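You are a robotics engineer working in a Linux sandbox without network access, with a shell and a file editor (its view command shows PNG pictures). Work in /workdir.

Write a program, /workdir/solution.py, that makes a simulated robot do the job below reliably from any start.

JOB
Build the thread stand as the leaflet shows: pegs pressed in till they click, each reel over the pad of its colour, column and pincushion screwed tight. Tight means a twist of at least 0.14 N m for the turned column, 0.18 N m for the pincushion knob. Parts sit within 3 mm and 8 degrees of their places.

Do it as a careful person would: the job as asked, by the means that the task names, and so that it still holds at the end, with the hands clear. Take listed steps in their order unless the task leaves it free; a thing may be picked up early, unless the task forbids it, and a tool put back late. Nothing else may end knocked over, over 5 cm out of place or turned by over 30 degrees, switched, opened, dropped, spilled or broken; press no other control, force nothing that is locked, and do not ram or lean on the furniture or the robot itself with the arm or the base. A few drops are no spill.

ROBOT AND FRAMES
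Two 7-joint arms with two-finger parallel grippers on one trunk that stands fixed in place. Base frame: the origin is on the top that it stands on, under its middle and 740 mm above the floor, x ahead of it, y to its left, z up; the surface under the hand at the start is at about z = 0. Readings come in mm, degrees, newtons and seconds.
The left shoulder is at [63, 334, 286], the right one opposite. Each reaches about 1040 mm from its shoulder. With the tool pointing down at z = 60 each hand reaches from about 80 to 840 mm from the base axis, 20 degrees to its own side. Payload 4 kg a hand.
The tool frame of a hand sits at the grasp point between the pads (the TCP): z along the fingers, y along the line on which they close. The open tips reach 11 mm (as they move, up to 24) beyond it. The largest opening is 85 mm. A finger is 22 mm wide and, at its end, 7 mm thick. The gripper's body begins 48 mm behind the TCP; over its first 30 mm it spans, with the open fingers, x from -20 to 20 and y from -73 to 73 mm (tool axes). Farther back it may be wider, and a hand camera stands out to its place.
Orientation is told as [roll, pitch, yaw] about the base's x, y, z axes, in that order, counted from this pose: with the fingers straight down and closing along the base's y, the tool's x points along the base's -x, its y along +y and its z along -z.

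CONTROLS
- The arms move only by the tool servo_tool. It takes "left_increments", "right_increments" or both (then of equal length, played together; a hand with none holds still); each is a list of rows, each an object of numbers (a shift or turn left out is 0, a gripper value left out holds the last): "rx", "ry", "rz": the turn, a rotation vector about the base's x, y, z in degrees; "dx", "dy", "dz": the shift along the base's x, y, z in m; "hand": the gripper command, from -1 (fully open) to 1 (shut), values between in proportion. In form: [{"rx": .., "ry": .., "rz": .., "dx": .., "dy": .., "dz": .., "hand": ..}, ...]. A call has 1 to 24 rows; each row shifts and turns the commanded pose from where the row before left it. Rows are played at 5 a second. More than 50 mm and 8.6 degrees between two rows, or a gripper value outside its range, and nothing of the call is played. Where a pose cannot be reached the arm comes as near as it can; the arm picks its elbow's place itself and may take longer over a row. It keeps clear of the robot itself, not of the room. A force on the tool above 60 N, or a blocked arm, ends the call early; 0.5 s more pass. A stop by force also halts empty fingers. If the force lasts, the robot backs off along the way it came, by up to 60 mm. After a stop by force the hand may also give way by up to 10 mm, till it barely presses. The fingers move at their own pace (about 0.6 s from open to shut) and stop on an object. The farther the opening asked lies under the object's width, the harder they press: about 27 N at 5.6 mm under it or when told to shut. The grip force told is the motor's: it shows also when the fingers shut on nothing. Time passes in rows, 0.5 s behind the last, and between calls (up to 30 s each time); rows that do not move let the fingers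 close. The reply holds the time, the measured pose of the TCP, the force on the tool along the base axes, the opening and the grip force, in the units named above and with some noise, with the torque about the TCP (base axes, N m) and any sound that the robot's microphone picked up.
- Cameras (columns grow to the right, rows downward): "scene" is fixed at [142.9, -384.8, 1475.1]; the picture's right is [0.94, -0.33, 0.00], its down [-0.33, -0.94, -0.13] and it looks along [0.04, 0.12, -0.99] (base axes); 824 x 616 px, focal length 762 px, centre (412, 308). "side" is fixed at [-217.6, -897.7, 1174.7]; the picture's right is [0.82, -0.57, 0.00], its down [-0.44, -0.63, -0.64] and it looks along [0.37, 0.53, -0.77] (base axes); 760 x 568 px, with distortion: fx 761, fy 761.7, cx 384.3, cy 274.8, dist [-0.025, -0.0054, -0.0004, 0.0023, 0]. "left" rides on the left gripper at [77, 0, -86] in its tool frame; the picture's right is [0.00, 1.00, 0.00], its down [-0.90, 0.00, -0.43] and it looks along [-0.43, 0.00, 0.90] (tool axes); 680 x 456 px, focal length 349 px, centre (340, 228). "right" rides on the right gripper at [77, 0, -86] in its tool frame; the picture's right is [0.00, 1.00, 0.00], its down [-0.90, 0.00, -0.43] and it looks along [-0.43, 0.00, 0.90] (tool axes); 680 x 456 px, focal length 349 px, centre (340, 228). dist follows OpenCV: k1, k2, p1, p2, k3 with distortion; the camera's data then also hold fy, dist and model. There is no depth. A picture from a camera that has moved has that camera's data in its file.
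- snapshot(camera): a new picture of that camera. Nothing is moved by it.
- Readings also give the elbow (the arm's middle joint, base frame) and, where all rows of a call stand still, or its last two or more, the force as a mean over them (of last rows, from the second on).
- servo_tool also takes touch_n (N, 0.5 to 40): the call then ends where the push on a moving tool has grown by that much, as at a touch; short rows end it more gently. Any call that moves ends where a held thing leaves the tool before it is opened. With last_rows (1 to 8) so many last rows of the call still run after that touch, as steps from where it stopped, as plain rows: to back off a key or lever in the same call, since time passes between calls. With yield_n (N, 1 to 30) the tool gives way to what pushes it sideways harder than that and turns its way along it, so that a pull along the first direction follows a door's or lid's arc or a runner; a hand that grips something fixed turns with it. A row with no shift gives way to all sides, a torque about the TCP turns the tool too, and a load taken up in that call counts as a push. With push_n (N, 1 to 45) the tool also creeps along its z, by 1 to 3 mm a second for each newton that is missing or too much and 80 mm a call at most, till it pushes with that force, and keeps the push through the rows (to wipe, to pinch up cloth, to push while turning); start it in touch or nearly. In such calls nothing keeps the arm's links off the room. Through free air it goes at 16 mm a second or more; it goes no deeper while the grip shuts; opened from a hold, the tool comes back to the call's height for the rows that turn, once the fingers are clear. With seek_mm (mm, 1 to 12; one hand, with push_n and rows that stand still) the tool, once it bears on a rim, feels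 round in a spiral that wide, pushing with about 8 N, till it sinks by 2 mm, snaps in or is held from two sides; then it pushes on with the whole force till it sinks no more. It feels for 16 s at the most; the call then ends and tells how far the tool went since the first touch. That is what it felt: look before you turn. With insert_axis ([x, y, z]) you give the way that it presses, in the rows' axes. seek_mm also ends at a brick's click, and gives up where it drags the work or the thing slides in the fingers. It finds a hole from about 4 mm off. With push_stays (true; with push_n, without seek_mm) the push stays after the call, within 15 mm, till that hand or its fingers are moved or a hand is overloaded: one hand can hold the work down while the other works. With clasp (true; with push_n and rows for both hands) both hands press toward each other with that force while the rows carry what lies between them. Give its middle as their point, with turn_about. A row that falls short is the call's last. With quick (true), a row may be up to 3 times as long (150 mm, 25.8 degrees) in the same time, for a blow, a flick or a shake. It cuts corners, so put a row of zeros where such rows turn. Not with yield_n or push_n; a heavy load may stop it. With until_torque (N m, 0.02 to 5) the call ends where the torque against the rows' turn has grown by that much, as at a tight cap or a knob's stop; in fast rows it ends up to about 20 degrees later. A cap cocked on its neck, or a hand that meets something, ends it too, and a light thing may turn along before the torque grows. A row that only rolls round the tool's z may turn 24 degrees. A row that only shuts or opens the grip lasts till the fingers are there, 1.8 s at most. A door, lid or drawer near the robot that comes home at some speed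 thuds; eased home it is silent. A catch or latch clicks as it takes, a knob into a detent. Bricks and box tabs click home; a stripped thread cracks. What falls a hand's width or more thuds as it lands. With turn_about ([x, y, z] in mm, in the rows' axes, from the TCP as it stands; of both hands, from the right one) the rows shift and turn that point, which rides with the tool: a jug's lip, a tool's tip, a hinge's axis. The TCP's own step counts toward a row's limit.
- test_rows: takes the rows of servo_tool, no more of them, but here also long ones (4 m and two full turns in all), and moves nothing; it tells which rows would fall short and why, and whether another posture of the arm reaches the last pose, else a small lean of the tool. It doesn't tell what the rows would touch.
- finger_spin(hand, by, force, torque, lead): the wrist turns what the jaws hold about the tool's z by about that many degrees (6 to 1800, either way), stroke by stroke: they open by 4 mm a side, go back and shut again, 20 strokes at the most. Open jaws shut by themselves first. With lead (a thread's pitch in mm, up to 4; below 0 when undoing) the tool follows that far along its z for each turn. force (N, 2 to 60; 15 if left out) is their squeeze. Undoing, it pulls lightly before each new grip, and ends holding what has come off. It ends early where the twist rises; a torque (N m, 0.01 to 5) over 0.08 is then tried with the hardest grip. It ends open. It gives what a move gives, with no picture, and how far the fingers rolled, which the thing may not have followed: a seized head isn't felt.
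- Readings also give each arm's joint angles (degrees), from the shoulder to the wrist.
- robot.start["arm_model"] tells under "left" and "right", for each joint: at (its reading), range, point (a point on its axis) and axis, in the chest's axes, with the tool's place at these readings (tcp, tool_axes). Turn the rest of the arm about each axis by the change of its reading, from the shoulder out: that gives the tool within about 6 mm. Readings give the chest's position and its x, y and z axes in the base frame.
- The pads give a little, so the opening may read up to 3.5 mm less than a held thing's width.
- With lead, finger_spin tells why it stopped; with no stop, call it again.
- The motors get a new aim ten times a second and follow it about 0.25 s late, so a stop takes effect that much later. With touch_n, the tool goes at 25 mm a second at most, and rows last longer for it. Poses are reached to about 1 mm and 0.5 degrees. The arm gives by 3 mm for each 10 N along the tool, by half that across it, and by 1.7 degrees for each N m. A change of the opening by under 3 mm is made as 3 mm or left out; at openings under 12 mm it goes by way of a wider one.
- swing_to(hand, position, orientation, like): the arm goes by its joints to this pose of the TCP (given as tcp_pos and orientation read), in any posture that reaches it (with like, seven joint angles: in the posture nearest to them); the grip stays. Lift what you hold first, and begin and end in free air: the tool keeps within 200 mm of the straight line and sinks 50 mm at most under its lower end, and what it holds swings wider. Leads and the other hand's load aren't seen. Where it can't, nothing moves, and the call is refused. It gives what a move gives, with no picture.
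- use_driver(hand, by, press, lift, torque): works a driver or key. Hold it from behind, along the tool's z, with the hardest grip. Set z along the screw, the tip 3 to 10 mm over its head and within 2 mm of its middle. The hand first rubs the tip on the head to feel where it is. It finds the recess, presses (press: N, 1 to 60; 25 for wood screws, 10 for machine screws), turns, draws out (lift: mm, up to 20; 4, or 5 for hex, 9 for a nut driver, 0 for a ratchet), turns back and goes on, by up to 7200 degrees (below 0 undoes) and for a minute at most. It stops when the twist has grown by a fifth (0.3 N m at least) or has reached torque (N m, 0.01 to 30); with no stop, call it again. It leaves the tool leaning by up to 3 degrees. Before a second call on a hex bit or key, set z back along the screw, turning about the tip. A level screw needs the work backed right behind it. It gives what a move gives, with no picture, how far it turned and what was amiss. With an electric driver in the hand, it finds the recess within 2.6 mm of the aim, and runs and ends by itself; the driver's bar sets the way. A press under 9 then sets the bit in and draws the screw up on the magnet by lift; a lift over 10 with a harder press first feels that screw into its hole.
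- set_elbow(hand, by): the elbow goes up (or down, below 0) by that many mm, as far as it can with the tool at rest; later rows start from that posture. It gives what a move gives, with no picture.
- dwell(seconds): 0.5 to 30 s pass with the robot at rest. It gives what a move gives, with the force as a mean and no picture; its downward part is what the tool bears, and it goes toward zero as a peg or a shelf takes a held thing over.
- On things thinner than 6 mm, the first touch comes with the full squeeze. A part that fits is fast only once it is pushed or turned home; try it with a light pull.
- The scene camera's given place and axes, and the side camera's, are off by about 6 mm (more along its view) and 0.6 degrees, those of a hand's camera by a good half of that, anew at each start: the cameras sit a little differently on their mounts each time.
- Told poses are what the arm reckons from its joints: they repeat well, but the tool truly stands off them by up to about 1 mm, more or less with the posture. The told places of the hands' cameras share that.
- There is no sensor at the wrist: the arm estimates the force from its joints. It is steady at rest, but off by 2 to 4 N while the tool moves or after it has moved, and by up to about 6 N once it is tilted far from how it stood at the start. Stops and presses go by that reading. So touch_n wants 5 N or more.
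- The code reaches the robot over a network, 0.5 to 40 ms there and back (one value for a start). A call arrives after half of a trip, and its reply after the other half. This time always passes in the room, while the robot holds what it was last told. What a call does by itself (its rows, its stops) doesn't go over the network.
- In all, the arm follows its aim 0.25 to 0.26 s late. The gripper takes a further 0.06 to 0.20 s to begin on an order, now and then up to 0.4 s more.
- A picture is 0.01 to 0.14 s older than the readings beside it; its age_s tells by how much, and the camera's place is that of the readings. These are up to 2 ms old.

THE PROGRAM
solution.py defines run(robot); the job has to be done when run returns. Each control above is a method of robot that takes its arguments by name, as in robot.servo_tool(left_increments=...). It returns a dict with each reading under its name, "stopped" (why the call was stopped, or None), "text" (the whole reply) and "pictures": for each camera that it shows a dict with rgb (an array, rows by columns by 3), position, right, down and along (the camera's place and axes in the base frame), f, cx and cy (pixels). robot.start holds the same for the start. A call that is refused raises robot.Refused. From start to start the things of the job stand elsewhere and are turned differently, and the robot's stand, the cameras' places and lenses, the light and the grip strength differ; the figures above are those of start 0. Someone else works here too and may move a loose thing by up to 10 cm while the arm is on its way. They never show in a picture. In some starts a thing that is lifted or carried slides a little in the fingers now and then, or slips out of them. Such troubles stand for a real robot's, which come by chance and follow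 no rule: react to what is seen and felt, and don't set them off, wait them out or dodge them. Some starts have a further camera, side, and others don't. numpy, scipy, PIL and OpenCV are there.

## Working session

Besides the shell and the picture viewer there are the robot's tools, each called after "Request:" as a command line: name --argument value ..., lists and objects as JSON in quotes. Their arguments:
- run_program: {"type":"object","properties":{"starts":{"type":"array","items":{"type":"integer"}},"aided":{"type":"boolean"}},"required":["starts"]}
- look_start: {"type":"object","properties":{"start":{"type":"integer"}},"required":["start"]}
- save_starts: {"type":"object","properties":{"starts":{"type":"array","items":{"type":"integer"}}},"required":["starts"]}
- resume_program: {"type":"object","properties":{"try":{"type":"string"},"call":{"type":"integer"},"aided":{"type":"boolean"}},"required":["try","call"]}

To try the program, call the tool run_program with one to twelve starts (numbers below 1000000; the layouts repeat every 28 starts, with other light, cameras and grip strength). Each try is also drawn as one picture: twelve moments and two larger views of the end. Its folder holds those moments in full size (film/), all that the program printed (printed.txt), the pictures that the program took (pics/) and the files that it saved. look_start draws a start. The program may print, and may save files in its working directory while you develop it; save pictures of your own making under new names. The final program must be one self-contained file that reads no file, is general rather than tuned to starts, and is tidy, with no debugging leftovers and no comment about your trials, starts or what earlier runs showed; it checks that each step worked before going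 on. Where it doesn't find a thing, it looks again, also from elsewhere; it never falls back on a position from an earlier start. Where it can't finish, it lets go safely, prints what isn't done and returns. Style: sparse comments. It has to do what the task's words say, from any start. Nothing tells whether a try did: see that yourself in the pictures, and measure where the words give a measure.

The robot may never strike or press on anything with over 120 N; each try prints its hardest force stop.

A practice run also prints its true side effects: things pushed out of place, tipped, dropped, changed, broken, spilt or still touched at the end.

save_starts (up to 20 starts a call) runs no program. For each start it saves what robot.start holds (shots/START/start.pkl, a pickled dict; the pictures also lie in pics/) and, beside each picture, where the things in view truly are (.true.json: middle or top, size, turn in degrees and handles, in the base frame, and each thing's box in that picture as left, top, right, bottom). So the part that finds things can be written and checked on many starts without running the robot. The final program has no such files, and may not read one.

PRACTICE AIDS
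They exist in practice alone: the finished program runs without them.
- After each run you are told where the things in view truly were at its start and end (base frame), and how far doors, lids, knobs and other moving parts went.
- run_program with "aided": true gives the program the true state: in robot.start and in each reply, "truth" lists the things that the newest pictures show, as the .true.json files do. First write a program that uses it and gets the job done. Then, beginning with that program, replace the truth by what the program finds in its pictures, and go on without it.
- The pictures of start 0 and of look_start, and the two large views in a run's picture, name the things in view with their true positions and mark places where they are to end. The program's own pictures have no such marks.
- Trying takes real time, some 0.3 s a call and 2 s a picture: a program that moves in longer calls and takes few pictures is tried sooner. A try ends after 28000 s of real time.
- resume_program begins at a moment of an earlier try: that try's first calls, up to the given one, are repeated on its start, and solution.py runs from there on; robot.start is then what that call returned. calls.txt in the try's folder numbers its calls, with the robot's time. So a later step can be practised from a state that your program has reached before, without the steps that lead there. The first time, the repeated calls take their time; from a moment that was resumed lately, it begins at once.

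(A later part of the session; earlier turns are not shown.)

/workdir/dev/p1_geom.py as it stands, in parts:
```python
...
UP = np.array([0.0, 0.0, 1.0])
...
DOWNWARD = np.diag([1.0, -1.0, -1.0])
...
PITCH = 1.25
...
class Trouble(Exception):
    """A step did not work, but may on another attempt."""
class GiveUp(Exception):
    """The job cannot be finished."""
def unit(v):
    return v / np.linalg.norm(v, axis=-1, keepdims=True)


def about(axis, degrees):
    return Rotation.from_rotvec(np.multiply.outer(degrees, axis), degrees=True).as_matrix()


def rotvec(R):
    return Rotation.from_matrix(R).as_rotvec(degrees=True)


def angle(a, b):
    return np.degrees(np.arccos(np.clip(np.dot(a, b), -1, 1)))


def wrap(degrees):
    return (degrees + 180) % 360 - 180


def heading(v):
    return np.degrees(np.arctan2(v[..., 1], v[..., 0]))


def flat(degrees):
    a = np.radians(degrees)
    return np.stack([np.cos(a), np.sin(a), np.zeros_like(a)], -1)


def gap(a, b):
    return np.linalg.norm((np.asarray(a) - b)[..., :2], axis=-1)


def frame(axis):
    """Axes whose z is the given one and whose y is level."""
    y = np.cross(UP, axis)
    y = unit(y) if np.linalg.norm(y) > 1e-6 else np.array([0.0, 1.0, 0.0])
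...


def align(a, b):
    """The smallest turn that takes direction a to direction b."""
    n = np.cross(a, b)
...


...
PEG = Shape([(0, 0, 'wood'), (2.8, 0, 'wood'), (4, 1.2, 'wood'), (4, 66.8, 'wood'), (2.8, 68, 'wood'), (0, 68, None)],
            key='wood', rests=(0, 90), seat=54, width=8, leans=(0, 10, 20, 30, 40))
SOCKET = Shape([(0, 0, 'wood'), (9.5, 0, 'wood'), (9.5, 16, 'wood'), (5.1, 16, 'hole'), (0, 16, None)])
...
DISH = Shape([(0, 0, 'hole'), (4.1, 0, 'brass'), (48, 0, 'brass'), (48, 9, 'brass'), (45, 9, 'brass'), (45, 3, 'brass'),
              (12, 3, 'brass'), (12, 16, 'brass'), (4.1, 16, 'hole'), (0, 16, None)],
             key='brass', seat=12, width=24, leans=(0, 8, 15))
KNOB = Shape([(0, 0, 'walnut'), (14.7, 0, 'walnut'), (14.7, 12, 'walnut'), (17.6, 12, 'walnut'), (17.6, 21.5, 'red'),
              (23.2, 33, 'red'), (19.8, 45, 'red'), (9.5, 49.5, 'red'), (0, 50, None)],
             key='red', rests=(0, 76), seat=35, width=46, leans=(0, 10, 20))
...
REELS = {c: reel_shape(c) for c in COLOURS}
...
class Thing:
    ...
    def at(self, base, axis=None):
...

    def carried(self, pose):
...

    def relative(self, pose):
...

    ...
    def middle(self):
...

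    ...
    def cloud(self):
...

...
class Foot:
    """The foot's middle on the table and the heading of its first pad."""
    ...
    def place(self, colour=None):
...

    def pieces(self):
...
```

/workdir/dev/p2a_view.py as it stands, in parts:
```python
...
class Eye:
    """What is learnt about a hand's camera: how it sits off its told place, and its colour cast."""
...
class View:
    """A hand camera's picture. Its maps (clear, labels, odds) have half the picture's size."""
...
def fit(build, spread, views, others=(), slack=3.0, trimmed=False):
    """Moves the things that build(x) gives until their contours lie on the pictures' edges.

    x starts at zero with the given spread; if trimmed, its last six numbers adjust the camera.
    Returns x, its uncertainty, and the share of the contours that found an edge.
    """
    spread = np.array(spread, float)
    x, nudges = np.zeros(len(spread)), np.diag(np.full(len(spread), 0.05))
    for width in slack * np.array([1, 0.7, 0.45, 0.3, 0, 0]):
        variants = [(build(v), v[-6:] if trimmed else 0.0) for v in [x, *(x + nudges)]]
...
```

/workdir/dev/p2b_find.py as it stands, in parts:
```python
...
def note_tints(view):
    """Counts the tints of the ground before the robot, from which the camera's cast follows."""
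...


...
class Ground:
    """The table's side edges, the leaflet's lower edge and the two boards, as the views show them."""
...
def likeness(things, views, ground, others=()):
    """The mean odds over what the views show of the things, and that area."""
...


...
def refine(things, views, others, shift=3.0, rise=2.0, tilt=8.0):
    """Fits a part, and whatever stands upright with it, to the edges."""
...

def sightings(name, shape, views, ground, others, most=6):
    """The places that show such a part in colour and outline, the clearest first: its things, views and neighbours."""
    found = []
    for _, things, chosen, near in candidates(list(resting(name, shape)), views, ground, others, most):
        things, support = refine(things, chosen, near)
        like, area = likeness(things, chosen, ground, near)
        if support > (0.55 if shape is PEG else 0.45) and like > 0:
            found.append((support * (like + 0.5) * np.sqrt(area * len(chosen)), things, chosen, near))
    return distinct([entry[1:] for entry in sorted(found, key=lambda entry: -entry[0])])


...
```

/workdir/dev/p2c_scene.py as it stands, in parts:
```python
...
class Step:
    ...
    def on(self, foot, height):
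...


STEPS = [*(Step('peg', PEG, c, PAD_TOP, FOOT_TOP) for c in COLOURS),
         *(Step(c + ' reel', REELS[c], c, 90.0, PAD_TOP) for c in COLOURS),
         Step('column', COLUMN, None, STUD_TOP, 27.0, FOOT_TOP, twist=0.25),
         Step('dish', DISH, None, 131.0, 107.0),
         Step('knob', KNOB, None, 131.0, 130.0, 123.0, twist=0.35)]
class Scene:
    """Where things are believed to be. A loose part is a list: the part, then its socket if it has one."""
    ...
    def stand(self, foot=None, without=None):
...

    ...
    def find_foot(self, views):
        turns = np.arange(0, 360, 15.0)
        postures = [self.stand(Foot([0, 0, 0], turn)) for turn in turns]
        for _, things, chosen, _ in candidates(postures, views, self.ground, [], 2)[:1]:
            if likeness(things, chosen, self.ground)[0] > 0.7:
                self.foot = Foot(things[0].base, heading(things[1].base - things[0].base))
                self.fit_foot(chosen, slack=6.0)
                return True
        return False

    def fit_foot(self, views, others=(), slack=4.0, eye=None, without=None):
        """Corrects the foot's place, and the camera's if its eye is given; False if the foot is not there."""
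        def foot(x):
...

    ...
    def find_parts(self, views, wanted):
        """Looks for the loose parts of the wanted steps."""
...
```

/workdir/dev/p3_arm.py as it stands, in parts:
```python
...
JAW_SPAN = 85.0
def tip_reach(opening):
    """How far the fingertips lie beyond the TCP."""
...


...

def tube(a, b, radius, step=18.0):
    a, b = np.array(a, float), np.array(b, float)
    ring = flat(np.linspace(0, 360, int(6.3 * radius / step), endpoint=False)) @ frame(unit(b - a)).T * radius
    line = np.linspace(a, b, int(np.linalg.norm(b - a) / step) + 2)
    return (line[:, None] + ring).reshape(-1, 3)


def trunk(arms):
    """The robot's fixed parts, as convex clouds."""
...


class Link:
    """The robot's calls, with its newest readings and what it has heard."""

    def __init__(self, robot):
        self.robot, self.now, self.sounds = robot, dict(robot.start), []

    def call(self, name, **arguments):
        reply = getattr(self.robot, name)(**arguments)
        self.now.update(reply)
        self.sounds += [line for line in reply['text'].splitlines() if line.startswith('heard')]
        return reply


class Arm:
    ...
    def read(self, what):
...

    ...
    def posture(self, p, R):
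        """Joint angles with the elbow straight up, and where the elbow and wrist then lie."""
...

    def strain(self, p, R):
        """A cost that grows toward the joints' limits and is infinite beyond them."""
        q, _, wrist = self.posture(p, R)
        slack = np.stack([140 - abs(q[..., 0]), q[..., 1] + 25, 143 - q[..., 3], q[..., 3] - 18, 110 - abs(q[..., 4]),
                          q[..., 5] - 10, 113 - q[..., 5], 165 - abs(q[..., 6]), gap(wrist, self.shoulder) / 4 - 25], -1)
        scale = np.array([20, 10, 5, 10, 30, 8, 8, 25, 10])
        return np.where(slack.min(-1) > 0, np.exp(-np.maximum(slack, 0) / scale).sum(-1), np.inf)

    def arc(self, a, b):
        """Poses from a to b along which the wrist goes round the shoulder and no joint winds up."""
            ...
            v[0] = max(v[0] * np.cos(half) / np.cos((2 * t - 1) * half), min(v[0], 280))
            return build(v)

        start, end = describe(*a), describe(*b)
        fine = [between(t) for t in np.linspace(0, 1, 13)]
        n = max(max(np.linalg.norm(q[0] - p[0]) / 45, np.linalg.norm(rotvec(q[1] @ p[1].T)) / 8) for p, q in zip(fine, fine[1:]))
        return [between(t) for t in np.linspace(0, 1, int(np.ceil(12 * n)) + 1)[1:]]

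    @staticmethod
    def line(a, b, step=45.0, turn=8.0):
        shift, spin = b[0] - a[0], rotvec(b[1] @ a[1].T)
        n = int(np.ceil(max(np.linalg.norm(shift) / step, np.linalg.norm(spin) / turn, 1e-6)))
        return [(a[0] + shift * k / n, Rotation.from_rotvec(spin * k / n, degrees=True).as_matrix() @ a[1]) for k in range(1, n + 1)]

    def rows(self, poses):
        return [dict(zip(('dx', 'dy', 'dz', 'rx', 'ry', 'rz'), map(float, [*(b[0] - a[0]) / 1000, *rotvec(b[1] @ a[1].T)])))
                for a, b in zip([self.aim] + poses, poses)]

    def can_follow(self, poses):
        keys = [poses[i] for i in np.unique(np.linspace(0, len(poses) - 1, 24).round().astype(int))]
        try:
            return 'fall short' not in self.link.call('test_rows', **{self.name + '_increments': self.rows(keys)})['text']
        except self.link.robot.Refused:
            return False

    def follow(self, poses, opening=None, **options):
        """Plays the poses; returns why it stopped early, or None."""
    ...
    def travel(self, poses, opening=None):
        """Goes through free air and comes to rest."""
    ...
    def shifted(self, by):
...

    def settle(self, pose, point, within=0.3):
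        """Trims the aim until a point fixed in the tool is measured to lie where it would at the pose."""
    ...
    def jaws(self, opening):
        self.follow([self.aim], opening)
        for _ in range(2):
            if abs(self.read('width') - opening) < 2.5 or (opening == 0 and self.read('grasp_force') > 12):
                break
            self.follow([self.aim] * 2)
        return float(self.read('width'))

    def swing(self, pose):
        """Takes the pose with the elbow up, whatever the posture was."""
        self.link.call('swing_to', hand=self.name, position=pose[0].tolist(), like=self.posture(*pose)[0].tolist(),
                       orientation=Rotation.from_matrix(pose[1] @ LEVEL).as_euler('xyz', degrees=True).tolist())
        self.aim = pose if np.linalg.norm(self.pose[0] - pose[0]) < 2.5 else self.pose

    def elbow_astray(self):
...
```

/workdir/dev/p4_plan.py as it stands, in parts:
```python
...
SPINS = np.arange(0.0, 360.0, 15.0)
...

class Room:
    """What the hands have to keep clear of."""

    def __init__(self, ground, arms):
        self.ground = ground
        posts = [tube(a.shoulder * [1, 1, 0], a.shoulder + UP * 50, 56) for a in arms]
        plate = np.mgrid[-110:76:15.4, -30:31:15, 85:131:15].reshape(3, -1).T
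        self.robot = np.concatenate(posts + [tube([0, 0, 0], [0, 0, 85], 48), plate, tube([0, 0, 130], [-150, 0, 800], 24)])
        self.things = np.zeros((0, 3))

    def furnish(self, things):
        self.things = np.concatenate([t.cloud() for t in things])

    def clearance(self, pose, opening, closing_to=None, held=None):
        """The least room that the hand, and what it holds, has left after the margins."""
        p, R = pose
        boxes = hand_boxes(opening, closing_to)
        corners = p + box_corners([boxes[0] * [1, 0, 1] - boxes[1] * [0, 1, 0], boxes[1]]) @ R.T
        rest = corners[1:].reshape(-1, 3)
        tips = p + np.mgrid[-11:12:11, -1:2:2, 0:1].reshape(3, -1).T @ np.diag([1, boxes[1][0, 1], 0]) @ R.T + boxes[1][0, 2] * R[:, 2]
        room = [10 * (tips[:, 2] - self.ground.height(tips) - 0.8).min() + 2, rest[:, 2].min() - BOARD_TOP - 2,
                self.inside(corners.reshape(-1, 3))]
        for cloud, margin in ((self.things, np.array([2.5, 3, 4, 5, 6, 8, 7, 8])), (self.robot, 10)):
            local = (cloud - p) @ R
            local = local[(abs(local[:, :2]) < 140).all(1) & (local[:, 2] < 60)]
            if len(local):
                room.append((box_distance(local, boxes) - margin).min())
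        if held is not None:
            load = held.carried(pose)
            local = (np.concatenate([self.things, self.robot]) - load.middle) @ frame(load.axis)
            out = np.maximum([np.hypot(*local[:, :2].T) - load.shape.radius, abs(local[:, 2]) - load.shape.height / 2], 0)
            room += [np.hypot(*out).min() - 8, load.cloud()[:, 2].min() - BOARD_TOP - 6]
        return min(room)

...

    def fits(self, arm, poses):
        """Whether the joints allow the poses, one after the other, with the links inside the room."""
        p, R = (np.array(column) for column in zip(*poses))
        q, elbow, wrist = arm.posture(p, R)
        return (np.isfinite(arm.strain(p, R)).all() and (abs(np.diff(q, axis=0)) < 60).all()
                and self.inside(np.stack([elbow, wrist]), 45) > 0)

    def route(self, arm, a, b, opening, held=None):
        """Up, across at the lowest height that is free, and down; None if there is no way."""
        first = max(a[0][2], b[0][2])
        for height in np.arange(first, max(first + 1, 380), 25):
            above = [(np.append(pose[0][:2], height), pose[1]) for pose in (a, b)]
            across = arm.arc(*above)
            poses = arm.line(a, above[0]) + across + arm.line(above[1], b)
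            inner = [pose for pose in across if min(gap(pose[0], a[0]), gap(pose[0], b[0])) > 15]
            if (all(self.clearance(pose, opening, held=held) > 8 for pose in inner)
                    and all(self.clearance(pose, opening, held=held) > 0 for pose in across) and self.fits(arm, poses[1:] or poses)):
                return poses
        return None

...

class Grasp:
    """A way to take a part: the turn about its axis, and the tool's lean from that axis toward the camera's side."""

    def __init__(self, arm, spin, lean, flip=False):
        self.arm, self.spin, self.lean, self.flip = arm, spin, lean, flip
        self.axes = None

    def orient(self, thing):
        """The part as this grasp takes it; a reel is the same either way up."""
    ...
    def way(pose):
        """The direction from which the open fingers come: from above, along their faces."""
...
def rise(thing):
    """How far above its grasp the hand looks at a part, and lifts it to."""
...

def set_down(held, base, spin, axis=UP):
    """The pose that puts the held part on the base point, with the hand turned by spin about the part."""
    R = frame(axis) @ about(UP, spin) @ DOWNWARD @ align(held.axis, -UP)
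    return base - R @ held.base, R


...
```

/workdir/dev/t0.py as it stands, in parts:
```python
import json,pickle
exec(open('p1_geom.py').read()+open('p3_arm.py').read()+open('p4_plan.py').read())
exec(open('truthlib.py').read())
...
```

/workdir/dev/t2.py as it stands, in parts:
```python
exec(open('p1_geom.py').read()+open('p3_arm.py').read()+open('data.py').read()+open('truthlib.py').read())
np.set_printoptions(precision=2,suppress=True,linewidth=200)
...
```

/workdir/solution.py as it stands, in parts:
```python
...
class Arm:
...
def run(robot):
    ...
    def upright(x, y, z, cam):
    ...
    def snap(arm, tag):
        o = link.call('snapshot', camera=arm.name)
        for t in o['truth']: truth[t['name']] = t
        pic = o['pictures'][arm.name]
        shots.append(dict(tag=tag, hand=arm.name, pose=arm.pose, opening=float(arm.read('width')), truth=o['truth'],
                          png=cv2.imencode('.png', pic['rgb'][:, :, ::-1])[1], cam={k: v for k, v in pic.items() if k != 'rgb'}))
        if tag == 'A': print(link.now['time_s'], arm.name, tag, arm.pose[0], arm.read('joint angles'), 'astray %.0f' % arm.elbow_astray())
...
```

```bash
cd /workdir/dev; python - <<'E'
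s=open('p2c_scene.py').read()
s=s.replace("""        turns = np.arange(0, 360, 15.0)
        postures = [self.stand(Foot([0, 0, 0], turn)) for turn in turns]
""","""        postures = [self.stand(Foot([0, 0, 0], turn)) for turn in np.arange(0, 360, 10.0)]
""")
s=s.replace("""                self.fit_foot(chosen, slack=6.0)
""","""                for slack in (7.0, 3.0):
                    self.fit_foot(chosen, slack=slack)
""")
open('p2c_scene.py','w').write(s)

s=open('p3_arm.py').read()
s=s.replace('''    def strain(self, p, R):''','''    def body(self, pose=None):
        """Upper arm, forearm, wrist and hand as convex clouds, at a pose or as they are now."""
        p, R = pose or self.pose
        _, elbow, wrist = self.posture(p, R)
        elbow = elbow if pose else self.read('elbow')
        hand = np.mgrid[-45:106:15, -60:61:15, -205:25:19].reshape(3, -1).T
        hand = hand[(hand[:, 0] < 25) | (hand[:, 2] < -65)]
        return [tube(self.shoulder, elbow, 55), tube(elbow, wrist, 55), tube(wrist, p - 130 * R[:, 2], 50), p + hand @ R.T]

    def strain(self, p, R):''')
s=s.replace('''def tube(a''','''def upright(point, turn):
    """The pose with the fingers straight down and the camera toward the given heading."""
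    return np.array(point, float), about(UP, float(turn)) @ DOWNWARD


def tube(a''')
open('p3_arm.py','w').write(s)

s=open('p4_plan.py').read()
old=s[s.index('class Room:'):s.index('    def clearance(')]
new='''class Room:
    """What one arm has to keep clear of: the ground, the things and the rest of the robot."""

    def __init__(self, arm, ground, robot, things):
        self.arm, self.ground, self.robot = arm, ground, np.concatenate(robot)
        self.things = np.concatenate([thing.cloud() for thing in things])

'''
s=s.replace(old,new)
s=s.replace("def fits(self, arm, poses):","def fits(self, poses):")
s=s.replace("""        q, elbow, wrist = arm.posture(p, R)
        return (np.isfinite(arm.strain(p, R)).all()""","""        q, elbow, wrist = self.arm.posture(p, R)
        return (np.isfinite(self.arm.strain(p, R)).all()""")
old=s[s.index('    def route('):s.index('class Grasp:')]
new='''    def route(self, a, b, opening, held=None):
        """Up or down, across at the lowest height that is free, and down; None if there is no way."""
        first = max(min(a[0][2], 220), b[0][2])
        for height in np.arange(first, max(first + 1, 311), 22):
            above = [(np.append(pose[0][:2], height), pose[1]) for pose in (a, b)]
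            across = Arm.arc(self.arm, *above)
            poses = Arm.line(a, above[0]) + across + Arm.line(above[1], b)
            margins = [8 if min(gap(pose[0], a[0]), gap(pose[0], b[0])) > 15 else 0 for pose in across]
            if self.fits(poses[1:] or poses) and all(self.clearance(pose, opening, held=held) > margin
                                                     for pose, margin in zip(across, margins)):
                return poses
        return None

    def shaft(self, pose, way, length, opening, closing_to=None):
        """The clearance along a straight approach that ends at the pose; below zero if it is not free."""
        poses = [(pose[0] + way * s, pose[1]) for s in np.linspace(0, length, int(length / 22) + 2)]
        room = self.clearance(pose, opening, closing_to)
        if room < 0 or not self.fits(poses):
            return -1.0
        return min([room] + [self.clearance(q, opening) for q in poses[1:]])

    def placings(self, held, target):
        """Free poses that put the held part where the target is, with their costs and spins, the easiest first."""
        found = []
        for spin in SPINS if target.tilt < 50 else (0.0, 180.0):
            pose = set_down(held, target, spin)
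            cost = float(self.arm.strain(*pose)) + abs(self.arm.posture(*pose)[0][6]) / 300
            if np.isfinite(cost) and pose[1][2, 2] < -0.4:
                room = self.shaft(pose, UP, rise(held), Grasp.opening(held.shape) - 6, held.shape.width)
                if room >= 0:
                    found.append((cost + np.exp(-room / 4), spin, pose))
        return sorted(found, key=lambda entry: entry[0])

    def grasps(self, thing, leans):
        """Free grasps with their costs and poses, roughly the easiest first."""
        found, arm = [], self.arm
        flips = (False, True) if thing.shape in REELS.values() and thing.tilt > 50 else (False,)
        for flip, lean, spin in itertools.product(flips, leans, SPINS if thing.tilt < 50 else (0.0, 180.0)):
            grasp = Grasp(arm, spin, lean, flip)
            pose = grasp.pose(thing, self.ground)
            cost = float(arm.strain(*pose)) + abs(lean) / 25 + angle(-pose[1][:, 2], UP) / 100 + abs(arm.posture(*pose)[0][6]) / 300
            if np.isfinite(cost) and pose[1][2, 2] < -0.4 and grasp.bite > min(thing.shape.width / 3, 6):
                found.append((cost, grasp, pose))
        for cost, grasp, pose in sorted(found, key=lambda entry: entry[0]):
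            room = self.shaft(pose, Grasp.way(pose), rise(thing), Grasp.opening(thing.shape), thing.shape.width)
            if room >= 0:
                yield cost + np.exp(-room / 4), grasp, pose

    def transfers(self, thing, targets, leans, most=8):
        """Grasps, each with the target that it serves best and their joint cost."""
        found, options, counts = [], {}, {}
        for cost, grasp, pose in self.grasps(thing, leans):
            key = grasp.lean, grasp.flip
            if key not in options:
                held = grasp.orient(thing).relative(pose)
                options[key] = [(option, target) for target in targets for option in self.placings(held, target)[:4]]
            counts[key] = counts.get(key, 0) + 1
            if options[key] and counts[key] <= 4:
                costs = [option[0] + np.linalg.norm(rotvec(option[2][1] @ pose[1].T)) / 300 for option, _ in options[key]]
                found.append((cost + min(costs), grasp, options[key][int(np.argmin(costs))][1]))
                if len(found) >= most:
                    break
        return found


'''
s=s.replace(old,new)
s=s[:s.index('def set_down(')]+'''def set_down(held, target, spin):
    """The pose that puts the held part where the target is, with the hand turned by spin about the part."""
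    R = frame(target.axis) @ about(UP, spin) @ DOWNWARD @ align(held.axis, -UP)
    return target.base - R @ held.base, R
'''
s=s.replace("across = Arm.arc(self.arm, *above)","across = self.arm.arc(*above)")
open('p4_plan.py','w').write(s)
E
cat > p5_job.py <<'E'


# ---------------------------------------------------------------- the job

INNER_STATIONS = ((360, 280, 0), (305, 280, 0), (360, 90, -15), (230, 90, -15))
OUTER_STATIONS = ((340, 500, 15), (200, 560, 10))
SURVEY_CHANGES = ((0, 0, 310, 0), (-25, -45, 265, 25), (-10, -20, 270, -25))
TOUCH = 7.0
ATTEMPTS = 8


class Job:
    def __init__(self, robot):
        self.link, self.scene = Link(robot), Scene()
        self.arms = [Arm(self.link, name) for name in ('left', 'right')]
        self.eyes = {arm: Eye() for arm in self.arms}
        self.done, self.failed_grasps = [], set()
        self.surveys, self.lost = 0, True

    # ------------------------------------------------------------ moving and looking

    def other(self, arm):
        return self.arms[arm is self.arms[0]]

    def parking(self, arm):
        wall = self.scene.ground.left if arm.side > 0 else -self.scene.ground.right
        turn = arm.side * np.degrees(np.arcsin(np.clip((wall - abs(arm.shoulder[1]) - 110) / 385, -0.15, 0.8)))
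        return upright(arm.shoulder * [1, 1, 0] + 280 * flat(turn) + UP * 270, turn)

    def room(self, arm, without=None):
        other = self.other(arm)
        things = self.scene.things(without)
        return Room(arm, self.scene.ground, trunk(self.arms) + other.body(self.parking(other)), things)

    def park(self, arm):
        if not arm.parked:
            opening = None if arm.held else 14.0
            arm.travel(self.route(arm, self.parking(arm), opening) or arm.arc(arm.aim, self.parking(arm)), opening)
            if arm.elbow_astray() > 40 and not arm.held:
                arm.swing(self.parking(arm))
            arm.parked = True

    def route(self, arm, pose, opening=None):
        width = arm.held.shape.width if arm.held else max(arm.opening, opening or 0)
        return self.room(arm).route(arm.aim, pose, width, arm.held)

    def go(self, arm, pose, opening=None, onward=()):
        """Travels to the pose, if there is a free way there and the arm can follow it and the onward poses."""
        self.park(self.other(arm))
        poses = self.route(arm, pose, opening)
        if poses is None or not arm.can_follow(poses + list(onward)):
            return False
        arm.travel(poses, opening)
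        return True

    def look(self, arm):
        picture = self.link.call('snapshot', camera=arm.name)['pictures'][arm.name]
        bodies = trunk(self.arms) + self.other(arm).body() + [thing.cloud() for thing in self.load(arm)]
        return View(picture, self.eyes[arm], arm.pose, float(arm.read('width')), bodies)

    @staticmethod
    def load(arm):
        return [arm.held.carried(arm.pose)] if arm.held else []

    def unfold(self):
        """Brings both hands before their shoulders, the outer one first."""
        for arm in sorted(self.arms, key=lambda arm: -arm.side * arm.pose[0][1]):
            rest = upright([360, 280 * arm.side, 310], 0)
            p, R = arm.aim
            arm.follow(arm.line(arm.aim, (np.array([min(p[0], 370), p[1], 310]), R)))
            turn = heading(rest[0] - arm.shoulder) - heading(arm.aim[0] - arm.shoulder)
            arm.follow(arm.arc(arm.aim, (rest[0], about(UP, turn) @ R)))
            arm.swing(rest)

    def sweep(self, arm, stations):
        dx, dy, height, roll = SURVEY_CHANGES[self.surveys % len(SURVEY_CHANGES)]
        views = []
        if stations and arm.aim[0][2] < height - 1:
            arm.travel(arm.line(arm.aim, arm.shifted(UP * (min(height, 270) - arm.aim[0][2]))))
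        for x, y, turn in stations:
            pose = upright([x + dx, arm.side * (y + dy), height], arm.side * turn + roll)
            if np.isfinite(arm.strain(*pose)):
                arm.travel(arm.arc(arm.aim, pose), None if arm.held else JAW_SPAN)
                views.append(self.look(arm))
                note_tints(views[-1])
        return views

    def survey(self):
        """Looks over the whole table and finds the foot and every part that is still loose."""
        scene, views = self.scene, []
        for arm in sorted(self.arms, key=lambda arm: arm.parked):
            views += self.sweep(arm, INNER_STATIONS[::-1])
        scene.ground = Ground(views)
        for arm, wall in zip(self.arms, (scene.ground.left, -scene.ground.right)):
            views += self.sweep(arm, [(x, min(y, wall - 140), turn) for x, y, turn in OUTER_STATIONS if wall > 560])
        scene.ground = Ground(views)
        self.surveys += 1
        if not scene.find_foot(views):
            raise Trouble('the foot is not to be seen')
        for arm in self.arms:
            if not self.eyes[arm].trim.any():
                self.calibrate(arm)
        wanted = [step for step in STEPS if step not in scene.mounted]
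        scene.find_parts(views, wanted[any(arm.held for arm in self.arms):])
        self.lost = False

    def calibrate(self, arm):
        """Learns how the hand's camera sits, from views of the foot with the hand turned three ways."""
        views, base = [], self.scene.foot.base
        outward = heading(base - arm.shoulder)
        for roll, height in ((0, 230), (-75, 170), (75, 155)):
            for out in (10, 45, 80):
                if self.go(arm, upright(base + out * flat(outward) + UP * height, outward + roll), JAW_SPAN):
                    views.append(self.look(arm))
                    break
        if len(views) < 2 or not all(self.scene.fit_foot(views, slack=slack, eye=self.eyes[arm]) for slack in (7.0, 2.0)):
            self.eyes[arm].trim = np.zeros(6)
            raise Trouble(f'the {arm.name} camera could not be checked on the foot')

    # ------------------------------------------------------------ picking up

    def free_spots(self, thing, most=10):
        """Free places on the table, spread out, the nearest to the thing first."""
        spots = self.scene.ground.spots()
        for other in self.scene.things(thing):
            spots = spots[gap(spots, other.middle) > other.shape.radius + 70]
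        chosen = []
        for spot in spots[np.argsort(gap(spots, thing.middle))]:
            if all(gap(spot, other) > 70 for other in chosen) and min(gap(spot, arm.shoulder) for arm in self.arms) > 240:
                chosen.append(spot)
        return chosen[:most]

    def plans(self, step, thing):
        """Grasps with their targets: the stand if it can be done, else a place to stand the part up or lay it anew."""
        rooms = [self.room(arm, thing) for arm in self.arms]
        leans = sorted({side * lean for side in (1, -1) for lean in (thing.shape.leans if thing.tilt < 50 else (30, 45, 60))})

        def transfers(thing, targets, leans):
            found = [(cost + 0.5 * grasp.arm.parked, grasp, target)
                     for room in rooms for cost, grasp, target in room.transfers(thing, targets, leans)]
            return [entry[1:] for entry in sorted(found, key=lambda entry: entry[0])]

        goal = [step.on(self.scene.foot, step.rest)]
        if thing.shape is not KNOB:
            yield from ((grasp, None) for grasp, _ in transfers(thing, goal, leans))
        elif thing.tilt < 50:
            yield from ((grasp, None) for grasp, _ in transfers(thing, goal, [0]))
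        spots = self.free_spots(thing)
        stands = [thing.at(spot, UP) for spot in spots if thing.shape is not PEG]
        yield from transfers(thing, stands, leans)
        if thing.tilt > 50:
            for spot, turn in itertools.product(spots, (0, 45, 90, 135)):
                axis = about(flat(turn + 90.0), thing.tilt) @ UP
                laid = thing.at(spot + UP * (thing.base[2] - self.scene.ground.height(thing.middle)), axis)
                moves = transfers(thing, [laid], [-thing.tilt, thing.tilt])
                if moves and transfers(laid, goal * (thing.shape is not KNOB) + stands[:4], leans):
                    yield from moves

    def fetch(self, step):
        """Picks up the step's part in a way that lets it be fitted."""
        for _ in range(3):
            arm, target = self.pick_up(step)
            if target is None:
                return arm
            self.put_down(arm, target)
        raise Trouble(f'the {step.name} does not come to lie so that it can be fitted')

    def pick_up(self, step):
        parts = [part for part in self.scene.loose if part[0].name == step.name]
        for part in sorted(parts, key=lambda part: gap(part[0].base, self.scene.foot.base)):
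            for grasp, target in self.plans(step, part[0]):
                key = step, grasp.arm.name, grasp.lean, grasp.spin, grasp.flip, tuple(part[0].middle // 30)
                pose = grasp.pose(part[0], self.scene.ground)
                hover = pose[0] + Grasp.way(pose) * rise(part[0]), pose[1]
                if key not in self.failed_grasps and self.go(grasp.arm, hover, Grasp.opening(step.shape), [pose]):
                    self.close_in(grasp, part)
                    self.failed_grasps.add(key)
                    self.take(grasp, part)
                    self.failed_grasps.remove(key)
                    return grasp.arm, target
        self.lost = True
        raise Trouble(f'the {step.name} is ' + ('out of reach' if parts else 'not to be seen'))

    def close_in(self, grasp, part):
        """Looks at the part from just above its grasp, until the hand stands right."""
        arm, scene = grasp.arm, self.scene
        for _ in range(3):
            view, near = self.look(arm), [thing for thing in scene.near(part[0]) if thing not in part and thing.shape is not SOCKET]
            things, support = best_refit(part, view, near)
            if support < 0.5 or likeness(things, [view], scene.ground, near)[0] < 0:
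                self.lost = True
                raise Trouble(f'the {part[0].name} is not where it was')
            part[:] = things
            pose = grasp.pose(part[0], scene.ground)
            hover = pose[0] + Grasp.way(pose) * rise(part[0]), pose[1]
            near_enough = np.linalg.norm(hover[0] - arm.aim[0]) < 4 and np.linalg.norm(rotvec(hover[1] @ arm.aim[1].T)) < 3
            arm.travel(arm.line(arm.aim, hover))
            if near_enough:
                return

    def take(self, grasp, part):
        arm, thing, scene = grasp.arm, part[0], self.scene
        pose, hover = grasp.pose(thing, scene.ground), arm.aim
        self.lost = True
        if arm.follow(arm.line(arm.aim, pose), touch_n=TOUCH) and np.linalg.norm(arm.pose[0] - pose[0]) > 3:
            raise Trouble(f'the fingers met something on the way to the {thing.name}')
        arm.settle(pose, np.zeros(3), 0.5)
        if not arm.grips(thing.shape, arm.jaws(0.0)):
            raise Trouble(f'the fingers did not get hold of the {thing.name}')
        held = grasp.orient(thing).relative(arm.pose)
        arm.held = held.at(held.base * [1, 0, 1], unit(held.axis * [1, 0, 1]))
        scene.loose.remove(part)
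        scene.sockets += part[1:]
        arm.travel(arm.line(arm.aim, arm.shifted(hover[0] - pose[0]), step=25.0))
        self.lost = False
        self.check_hold(arm)

    def check_hold(self, arm):
        if not arm.grips(arm.held.shape, arm.read('width')):
            name, arm.held, self.lost = arm.held.name, None, True
            raise Trouble(f'the {name} slipped out of the fingers')

    # ------------------------------------------------------------ putting down

    def carry(self, arm, target, clearance):
        """Brings the held part over the target; returns the hand's spin about it."""
        for _, spin, pose in self.room(arm).placings(arm.held, target):
            if self.go(arm, (pose[0] + UP * clearance, pose[1]), onward=[pose]):
                self.check_hold(arm)
                return spin
        return None

    def let_go(self, arm):
        shape, arm.held = arm.held.shape, None
        arm.jaws(Grasp.opening(shape) - 6)
        arm.aim = arm.pose

    def withdraw(self, arm, height=70.0):
        arm.travel(arm.line(arm.aim, arm.shifted(Grasp.way(arm.aim) * height), step=25.0))

    def put_down(self, arm, target):
        """Sets the held part on a free place of the table."""
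        spin = self.carry(arm, target, 45.0)
        if spin is None:
            raise Trouble(f'there is no way to put the {target.name} down')
        arm.held = fit_held(arm.held, self.look(arm))
        pose = set_down(arm.held, target, spin)
        arm.travel(arm.line(arm.aim, (pose[0] + UP * 20, pose[1])))
        arm.follow(arm.line(arm.aim, (pose[0] - UP * 3, pose[1]), step=4.0), touch_n=5.0)
        self.check_hold(arm)
        self.let_go(arm)
        self.scene.loose.append([target])
        self.withdraw(arm)

    def put_aside(self, arm):
        held = arm.held
        for spot in self.free_spots(held.carried(arm.pose)):
            if self.room(arm).placings(held, held.at(spot, UP)):
                return self.put_down(arm, held.at(spot, UP))
        raise GiveUp(f'there is no place for the {held.name}')

    # ------------------------------------------------------------ fitting

    def aim_at(self, arm, step, touched):
        """Finds the foot and the held part in one picture."""
        view = self.look(arm)
        arm.held = fit_held(arm.held, view, touched)
        if not self.scene.fit_foot([view], self.load(arm)):
            self.lost = True
            raise Trouble('the foot is not where it was')

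    def mount(self, arm, step):
        """Lowers the held part into its place."""
        scene = self.scene
        spin = self.carry(arm, step.on(scene.foot, step.rest), step.entry - step.rest + 25)
        if spin is None:
            self.put_aside(arm)
            raise Trouble(f'there is no way to bring the {step.name} to the stand')

        def pose_at(height):
            return set_down(arm.held, step.on(scene.foot, height), spin)

        def height():
            return arm.held.carried(arm.pose).base[2] - scene.foot.base[2]

        def lower(to, touch):
            return arm.follow(arm.line(arm.aim, arm.shifted(UP * (to - height())), step=4.0), touch_n=touch)

        for attempt in range(4):
            self.aim_at(arm, step, attempt > 0)
            arm.travel(arm.line(arm.aim, pose_at(step.entry + 20)))
            if not lower(step.entry + 3.5, TOUCH):
                arm.settle(pose_at(step.entry + 3.5), arm.held.base)
                lower(step.rest - 3, TOUCH)
            self.check_hold(arm)
            if height() > step.entry - 3.5 and attempt >= 2 and step.shape is not KNOB:
                arm.follow([arm.aim] * 4, push_n=10.0, seek_mm=5.0, insert_axis=[0, 0, -1])
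            if height() < max(step.entry - 3.5, step.rest + 2.5):
                break
            arm.held = arm.held.at(arm.held.base + arm.pose[1].T @ UP * (step.entry - 0.7 - height()))
            arm.travel(arm.line(arm.aim, arm.shifted(UP * 25)))
        else:
            self.put_aside(arm)
            raise Trouble(f'the {step} does not go in')
        for _ in range(2):
            if height() > step.rest + 1.5:
                lower(step.rest - 3, 2 * TOUCH)
        scene.mounted[step] = step.rest

    def press(self, arm, step, force):
        """Presses the part down with the shut fingers."""
        thing = step.on(self.scene.foot, self.scene.mounted[step])
        aside = 0.0 if step.shape is PEG else 12.0
        for turn in sorted(SPINS, key=lambda turn: abs(wrap(turn - heading(thing.base - arm.shoulder)))):
            pose = upright(thing.top + UP * (tip_reach(0.0) + 3) + aside * flat(turn), turn)
            if self.go(arm, (pose[0] + UP * 25, pose[1]), 0.0, [pose]):
                arm.travel(arm.line(arm.aim, pose))
                arm.settle(pose, np.zeros(3), 0.5)
                arm.follow(arm.line(arm.aim, arm.shifted(-UP * 14), step=2.0), touch_n=TOUCH)
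                arm.follow([arm.aim] * 12, push_n=force)
                arm.travel(arm.line(arm.aim, arm.shifted(UP * 45)), Grasp.opening(step.shape))
                return True
        return False

    def click(self, arm, step):
        """Pushes the peg home, first as it is held, then from above."""
        if arm.held:
            if not self.link.clicked:
                arm.follow(arm.line(arm.aim, arm.shifted(-UP * 8), step=2.0))
            self.let_go(arm)
            self.withdraw(arm)
        for force in (30.0, 44.0):
            self.check_seat(arm, step)
            if self.link.clicked:
                return
            arm = next((arm for arm in (arm, self.other(arm)) if self.press(arm, step, force)), arm)
        if not self.link.clicked:
            raise Trouble(f'the {step} has not clicked')

    def regrip(self, arm, step):
        """Puts open fingers round the part, on its axis; returns the arm that could."""
        for arm in (arm, self.other(arm)):
            thing = step.on(self.scene.foot, self.scene.mounted[step])
            for turn in heading(thing.base - arm.shoulder) + np.array([0, 36, -36]):
                seat = UP * (step.shape.seat + tip_reach(step.shape.width) - 12)
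                pose = upright(thing.base + seat, turn)
                if self.go(arm, (pose[0] + UP * 70, pose[1]), step.shape.width + 14, [pose]):
                    self.check_seat(arm, step)
                    pose = upright(step.on(self.scene.foot, self.scene.mounted[step]).base + seat, turn)
                    arm.travel(arm.line(arm.aim, (pose[0] + UP * 60, pose[1])))
                    if arm.follow(arm.line(arm.aim, pose), touch_n=TOUCH):
                        raise Trouble(f'the fingers met something on the way to the {step}')
                    arm.settle(pose, np.zeros(3))
                    return arm
        raise Trouble(f'the {step} cannot be reached from above')

    def screw(self, arm, step):
        """Turns the part until its twist is reached and it is seen to be down."""
        held = arm.held
        if held and (angle(held.axis, -UP) > 2 or abs(held.base[0]) > 1.2):
            self.let_go(arm)
            self.withdraw(arm)
        if not arm.held:
            arm = self.regrip(arm, step)
        arm.held, tight = None, False
        for _ in range(5):
            reply = arm.spin(by=720, lead=PITCH, torque=step.twist)
            tight = 'torque asked for' in reply['text']
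            if tight:
                break
        self.withdraw(arm)
        self.scene.mounted[step] = step.home
        self.check_seat(arm, step)
        if not tight or self.scene.mounted[step] != step.home:
            raise Trouble(f'the {step} is not screwed tight')

    def check_seat(self, arm, step):
        """Sees that the part sits in its place, and how high."""
        scene, view = self.scene, self.look(arm)
        if not scene.fit_foot([view], [step.on(scene.foot, scene.mounted[step])], without=step):
            self.lost = True
            raise Trouble('the foot is not where it was')
        thing, support = fit_height(step.on(scene.foot, step.home), view, scene.stand(without=step), step.entry - step.home)
        if support < 0.45:
            del scene.mounted[step]
            self.lost = True
            raise Trouble(f'the {step} is not in its place')
        height = thing.base[2] - scene.foot.base[2]
        scene.mounted[step] = step.home if height < step.home + 2.8 else height

    def install(self, step):
        scene = self.scene
        arm = next((arm for arm in self.arms if arm.held), None)
        if step not in scene.mounted:
            arm = arm or self.fetch(step)
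            self.link.clicked = False
            self.mount(arm, step)
        elif arm is None:
            arm = self.view_stand(step)
        if step.shape is PEG:
            self.click(arm, step)
        elif step.twist:
            self.screw(arm, step)
        else:
            if arm.held:
                self.let_go(arm)
                self.withdraw(arm)
            self.check_seat(arm, step)
            if scene.mounted[step] != step.home:
                self.press(arm, step, 12.0)
                raise Trouble(f'the {step} is not down')

    def view_stand(self, step):
        """Brings a hand over the step's place."""
        top = step.on(self.scene.foot, step.home).top
        for arm in sorted(self.arms, key=lambda arm: arm.parked):
            if self.go(arm, upright(top + UP * 80, heading(top - arm.shoulder)), Grasp.opening(step.shape)):
                return arm
        raise Trouble('the stand cannot be reached')

    # ------------------------------------------------------------ the whole

    def recover(self):
        """Brings the hands up into free air."""
        for arm in self.arms:
            arm.aim = arm.pose
            if arm.held and not arm.grips(arm.held.shape, arm.read('width')):
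                arm.held, self.lost = None, True
            if arm.aim[0][2] < 220:
                if not arm.held and arm.read('grasp_force') > 5:
                    arm.jaws(min(float(arm.read('width')) + 12, JAW_SPAN))
                arm.follow(arm.line(arm.aim, arm.shifted(Grasp.way(arm.aim) * min(220 - arm.aim[0][2], 110)), step=25.0))

    def build(self):
        self.unfold()
        for step in STEPS:
            for _ in range(ATTEMPTS):
                try:
                    if self.lost:
                        self.survey()
                    self.install(step)
                    self.done.append(step)
                    break
                except (Trouble, self.link.robot.Refused) as trouble:
                    print(f'Trying again: {trouble}.')
                    self.recover()
            else:
                raise GiveUp(f'the {step} could not be fitted')

    def finish(self):
        """Puts down what is still held and takes the hands away."""
        for arm in self.arms:
            try:
                if arm.held:
                    self.put_aside(arm)
                if self.scene.foot:
                    self.park(arm)
            except (Trouble, GiveUp, self.link.robot.Refused) as trouble:
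                print(f'While clearing the hands: {trouble}.')


def run(robot):
    job = Job(robot)
    try:
        job.build()
    except GiveUp as reason:
        print(f'Giving up: {reason}.')
    job.finish()
    left = [str(step) for step in STEPS if step not in job.done]
    print('Not done: ' + ', '.join(left) + '.' if left else 'The thread stand is built.')
E
python - <<'E'
import os
os.chdir('/workdir/dev')
s=open('p3_arm.py').read()
s=s.replace('''    """The robot's calls, with its newest readings and what it has heard."""

    def __init__(self, robot):
        self.robot, self.now, self.sounds = robot, dict(robot.start), []
''','''    """The robot's calls, with its newest readings and whether a click has been heard."""

    def __init__(self, robot):
        self.robot, self.now, self.clicked = robot, dict(robot.start), False
''')
s=s.replace("""        self.sounds += [line for line in reply['text'].splitlines() if line.startswith('heard')]
""","""        self.clicked |= any(line.startswith('heard') and ('snap' in line or 'click' in line) for line in reply['text'].splitlines())
""")
s=s.replace('''    def swing(self, pose):''','''    @staticmethod
    def grips(shape, width):
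        return shape.width - (6 if shape is KNOB else 4) < width < shape.width + 3

    def spin(self, **arguments):
        reply = self.link.call('finger_spin', hand=self.name, **arguments)
        self.aim, self.opening = self.pose, float(self.read('width'))
        return reply

    def swing(self, pose):''')
open('p3_arm.py','w').write(s)
s=open('p2b_find.py').read()
s=s.replace('''

def sightings(''','''

def best_refit(part, view, others):
    """Fits a loose part in a close view; a reel or the dish may turn out to lean on something."""
    thing = part[0]
    guesses = [part]
    if thing.shape is DISH or (thing.shape in REELS.values() and thing.tilt < 50):
        lean = 7.0 if thing.shape is DISH else 13.0
        axes = [UP, *(about(flat(turn), lean) @ UP for turn in (0.0, 90.0, 180.0, 270.0))]
        guesses += [[thing.at(thing.middle - axis * thing.shape.height / 2, axis)] for axis in axes]
    fits = [refine(refine(guess, [view], others, 4.0, 1.5, 4.0)[0], [view], others, 1.5, 1.0, 2.0) for guess in guesses]
    return max(fits, key=lambda entry: entry[1] + 0.03 * (entry is fits[0]))


def fit_held(held, view, touched=False):
    """Where the part lies between the pads, allowing that it may have slid down; a touch has settled how far."""
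    down = -view.pose[1][2] * [1, 0, 1]
    fits = []
    for slide in (0,) if touched else (0, 4, 8, 12, 17, -4):
        def build(x):
            axis = about(np.array([0.0, 1.0, 0.0]), x[3]) @ held.axis
            seat = held.base + held.axis * held.shape.seat + down * (slide + x[2]) + np.cross(down, [0, 1, 0]) * x[0] + [0, x[1], 0]
            return [held.at(seat - axis * held.shape.seat, axis).carried(view.pose)]

        x, _, support = fit(build, [2.0 if touched else 1.0, 0.4, 0.6 if touched else 1.5, 2.0], [view])
        fits.append((support - 0.04 * (slide != 0), build(x)[0].relative(view.pose)))
    return max(fits, key=lambda entry: entry[0])[1]


def fit_height(thing, view, others, span):
    """How high a part sits on its upright axis, and the support for that."""
    fits = []
    for lift in np.arange(0, span + 1, 4.0):
        x, _, support = fit(lambda x: [thing.at(thing.base + UP * lift + x)], [0.4, 0.4, 2.0], [view], others, 2.0)
        fits.append((thing.at(thing.base + UP * lift + x), support))
    return max(fits, key=lambda entry: entry[1] + 0.04 * (entry is fits[0]))


def sightings(''')
open('p2b_find.py','w').write(s)
E
cat > dbg.py <<'E'


# ---- development log
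import os, pickle, traceback, time as _time
np.set_printoptions(precision=1, suppress=True, linewidth=200)
_log = open('log.txt', 'w', buffering=1)
_S = dict(link=None, truth=[], n=0)
def LOG(*a): print('[%.0f]' % _S['link'].now['time_s'], *a, file=_log)
_call = Link.call
def _c(self, name, **k):
    _S['link'] = self
    r = _call(self, name, **k)
    if name != 'test_rows': _S['n'] += 1
    if name == 'snapshot':
        _S['truth'] = r.get('truth') or []; _S['pic'] = _S.get('pic', 0) + 1
        LOG('   pic', _S['pic'], k['camera'])
    heard = [l for l in r['text'].splitlines() if l.startswith('heard')]
    h = k.get('hand') or next((x.split('_')[0] for x in k if x.endswith('increments')), None)
    if name == 'test_rows':
        if 'fall short' in r['text'] or not _S.get('tr'): LOG('   test_rows', r['text'][:300].replace('\n', ' | ')); _S['tr'] = 1
    elif h and (r['stopped'] or heard or name != 'servo_tool' or len(k) > 1):
        LOG('   #%d' % _S['n'], name, h[0], {a: b for a, b in k.items() if 'incr' not in a and a not in ('hand', 'like', 'position', 'orientation')}, np.array(r[h + '_tcp_pos']), 'F', np.array(r[h + '_ft_force']), 'Tz %.2f' % r[h + '_torque'][2], 'w', r[h + '_width'], (r['stopped'] or '')[:75], heard or '',
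            [l for l in r['text'].splitlines() if l.startswith(('fingers', 'strokes', 'stopped:'))] if name == 'finger_spin' else '')
    return r
Link.call = _c
def _tr(thing):
    key = {'peg': 'peg', 'column': 'column', 'dish': 'dish', 'knob': 'knob', 'foot': 'foot'}.get(thing.name, thing.name.split()[0] + ' cotton')
    c = [t for t in _S['truth'] if key in t['name']]
    mid = thing.middle
    if not c: return '%s %s t%.1f' % (thing.name, mid, thing.tilt)
    t = min(c, key=lambda t: np.linalg.norm(np.array(t['centre']) - mid))
    return '%s %s t%.1f err %s tt%d' % (thing.name, mid, thing.tilt, mid - t['centre'], t['tilt'])
def _wrap(owner, name, after=None, before=None):
    f = owner[name] if isinstance(owner, dict) else getattr(owner, name)
    def g(*a, **k):
        if before: before(*a, **k)
        r = f(*a, **k)
        if after: after(r, *a, **k)
        return r
    if isinstance(owner, dict): owner[name] = g
    else: setattr(owner, name, g)
_G = run.__globals__
_fit = fit
def _f(*a, **k):
    r = _fit(*a, **k); _S.setdefault('sup', []).append(round(float(r[2]), 2)); return r
_G['fit'] = _f
def _sup():
    s = _S.get('sup', []); _S['sup'] = []; return s[-12:]
_wrap(_G, 'best_refit', lambda r, *a: LOG('  refit', _tr(r[0][0]), 'S%.2f' % r[1], 'moved', r[0][0].middle - a[0][0].middle, len(_sup())))
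_wrap(_G, 'fit_held', lambda r, held, view, *a: LOG('  held', _tr(r.carried(view.pose)), 'base', r.base, 'was', held.base, 'tilt %.1f' % heading(np.array([-r.axis[2], r.axis[0]])), _sup()))
_wrap(_G, 'fit_height', lambda r, *a: LOG('  height %.1f' % r[0].base[2], _tr(r[0]), _sup()))
_wrap(Scene, 'fit_foot', lambda r, s, *a, **k: LOG('  foot', _tr(s.foot.pieces()[0]), 'turn %.1f' % s.foot.turn, _sup(), k['eye'].trim if k.get('eye') else ''), lambda *a, **k: _sup())
_wrap(Scene, 'find_parts', lambda r, s, *a: LOG('  parts', len(s.loose), *['%s%s/%.0f' % (p[0].name[:4], p[0].middle.round(), p[0].tilt) for p in s.loose], 'ground', s.ground.right, s.ground.left, s.ground.far, len(_sup())))
_wrap(Job, 'install', before=lambda j, step: LOG('STEP', step, 'call', _S['n']))
_wrap(Job, 'survey', before=lambda j: LOG('SURVEY', 'call', _S['n']))
_wrap(Job, 'close_in', before=lambda j, g, p: LOG(' grasp', g.arm.name, 'spin', g.spin, 'lean', g.lean, g.flip, 'astray %.0f' % g.arm.elbow_astray()))
_wrap(Job, 'carry', lambda r, j, arm, t, c: LOG(' carried', t.base, 'spin', r, 'w', arm.read('width'), 'q', arm.read('joint angles').round()))
_wrap(Job, 'press', before=lambda j, arm, s, f: LOG(' press', arm.name, f))
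_wrap(Job, 'regrip', before=lambda j, arm, s: LOG(' regrip'))
_wrap(Job, 'put_down', before=lambda j, arm, t: LOG(' put_down', t.base, t.axis))
_wrap(Room, 'route', lambda r, room, a, b, *x, **k: r is None and LOG('   no route', room.arm.name, a[0], b[0]))
_wrap(Job, 'recover', before=lambda j: LOG('TROUBLE', traceback.format_exc().splitlines()[-1], [l.split(', ')[-1] for l in traceback.format_exc().splitlines() if 'File' in l]))
_run = run
def run(robot):
    t0 = _time.time()
    try: _run(robot)
    except Exception: print(traceback.format_exc()[-900:])
    print('sim %.0f s, real %.0f s' % (_S['link'].now['time_s'], _time.time() - t0))
E
cat > mk.sh <<'E'
#!/bin/bash
cd /workdir/dev; cat p1_geom.py p3_arm.py p2a_view.py p2b_find.py p2c_scene.py p4_plan.py p5_job.py > final.py
if [ "$1" = final ]; then cp final.py ../solution.py; else cat final.py dbg.py > ../solution.py; fi
python -m pyflakes ../solution.py 2>/dev/null || python -c "compile(open('../solution.py').read(),'s','exec')"; wc -l ../solution.py
E
chmod +x mk.sh; ./mk.sh
```

```text
1658 ../solution.py
```

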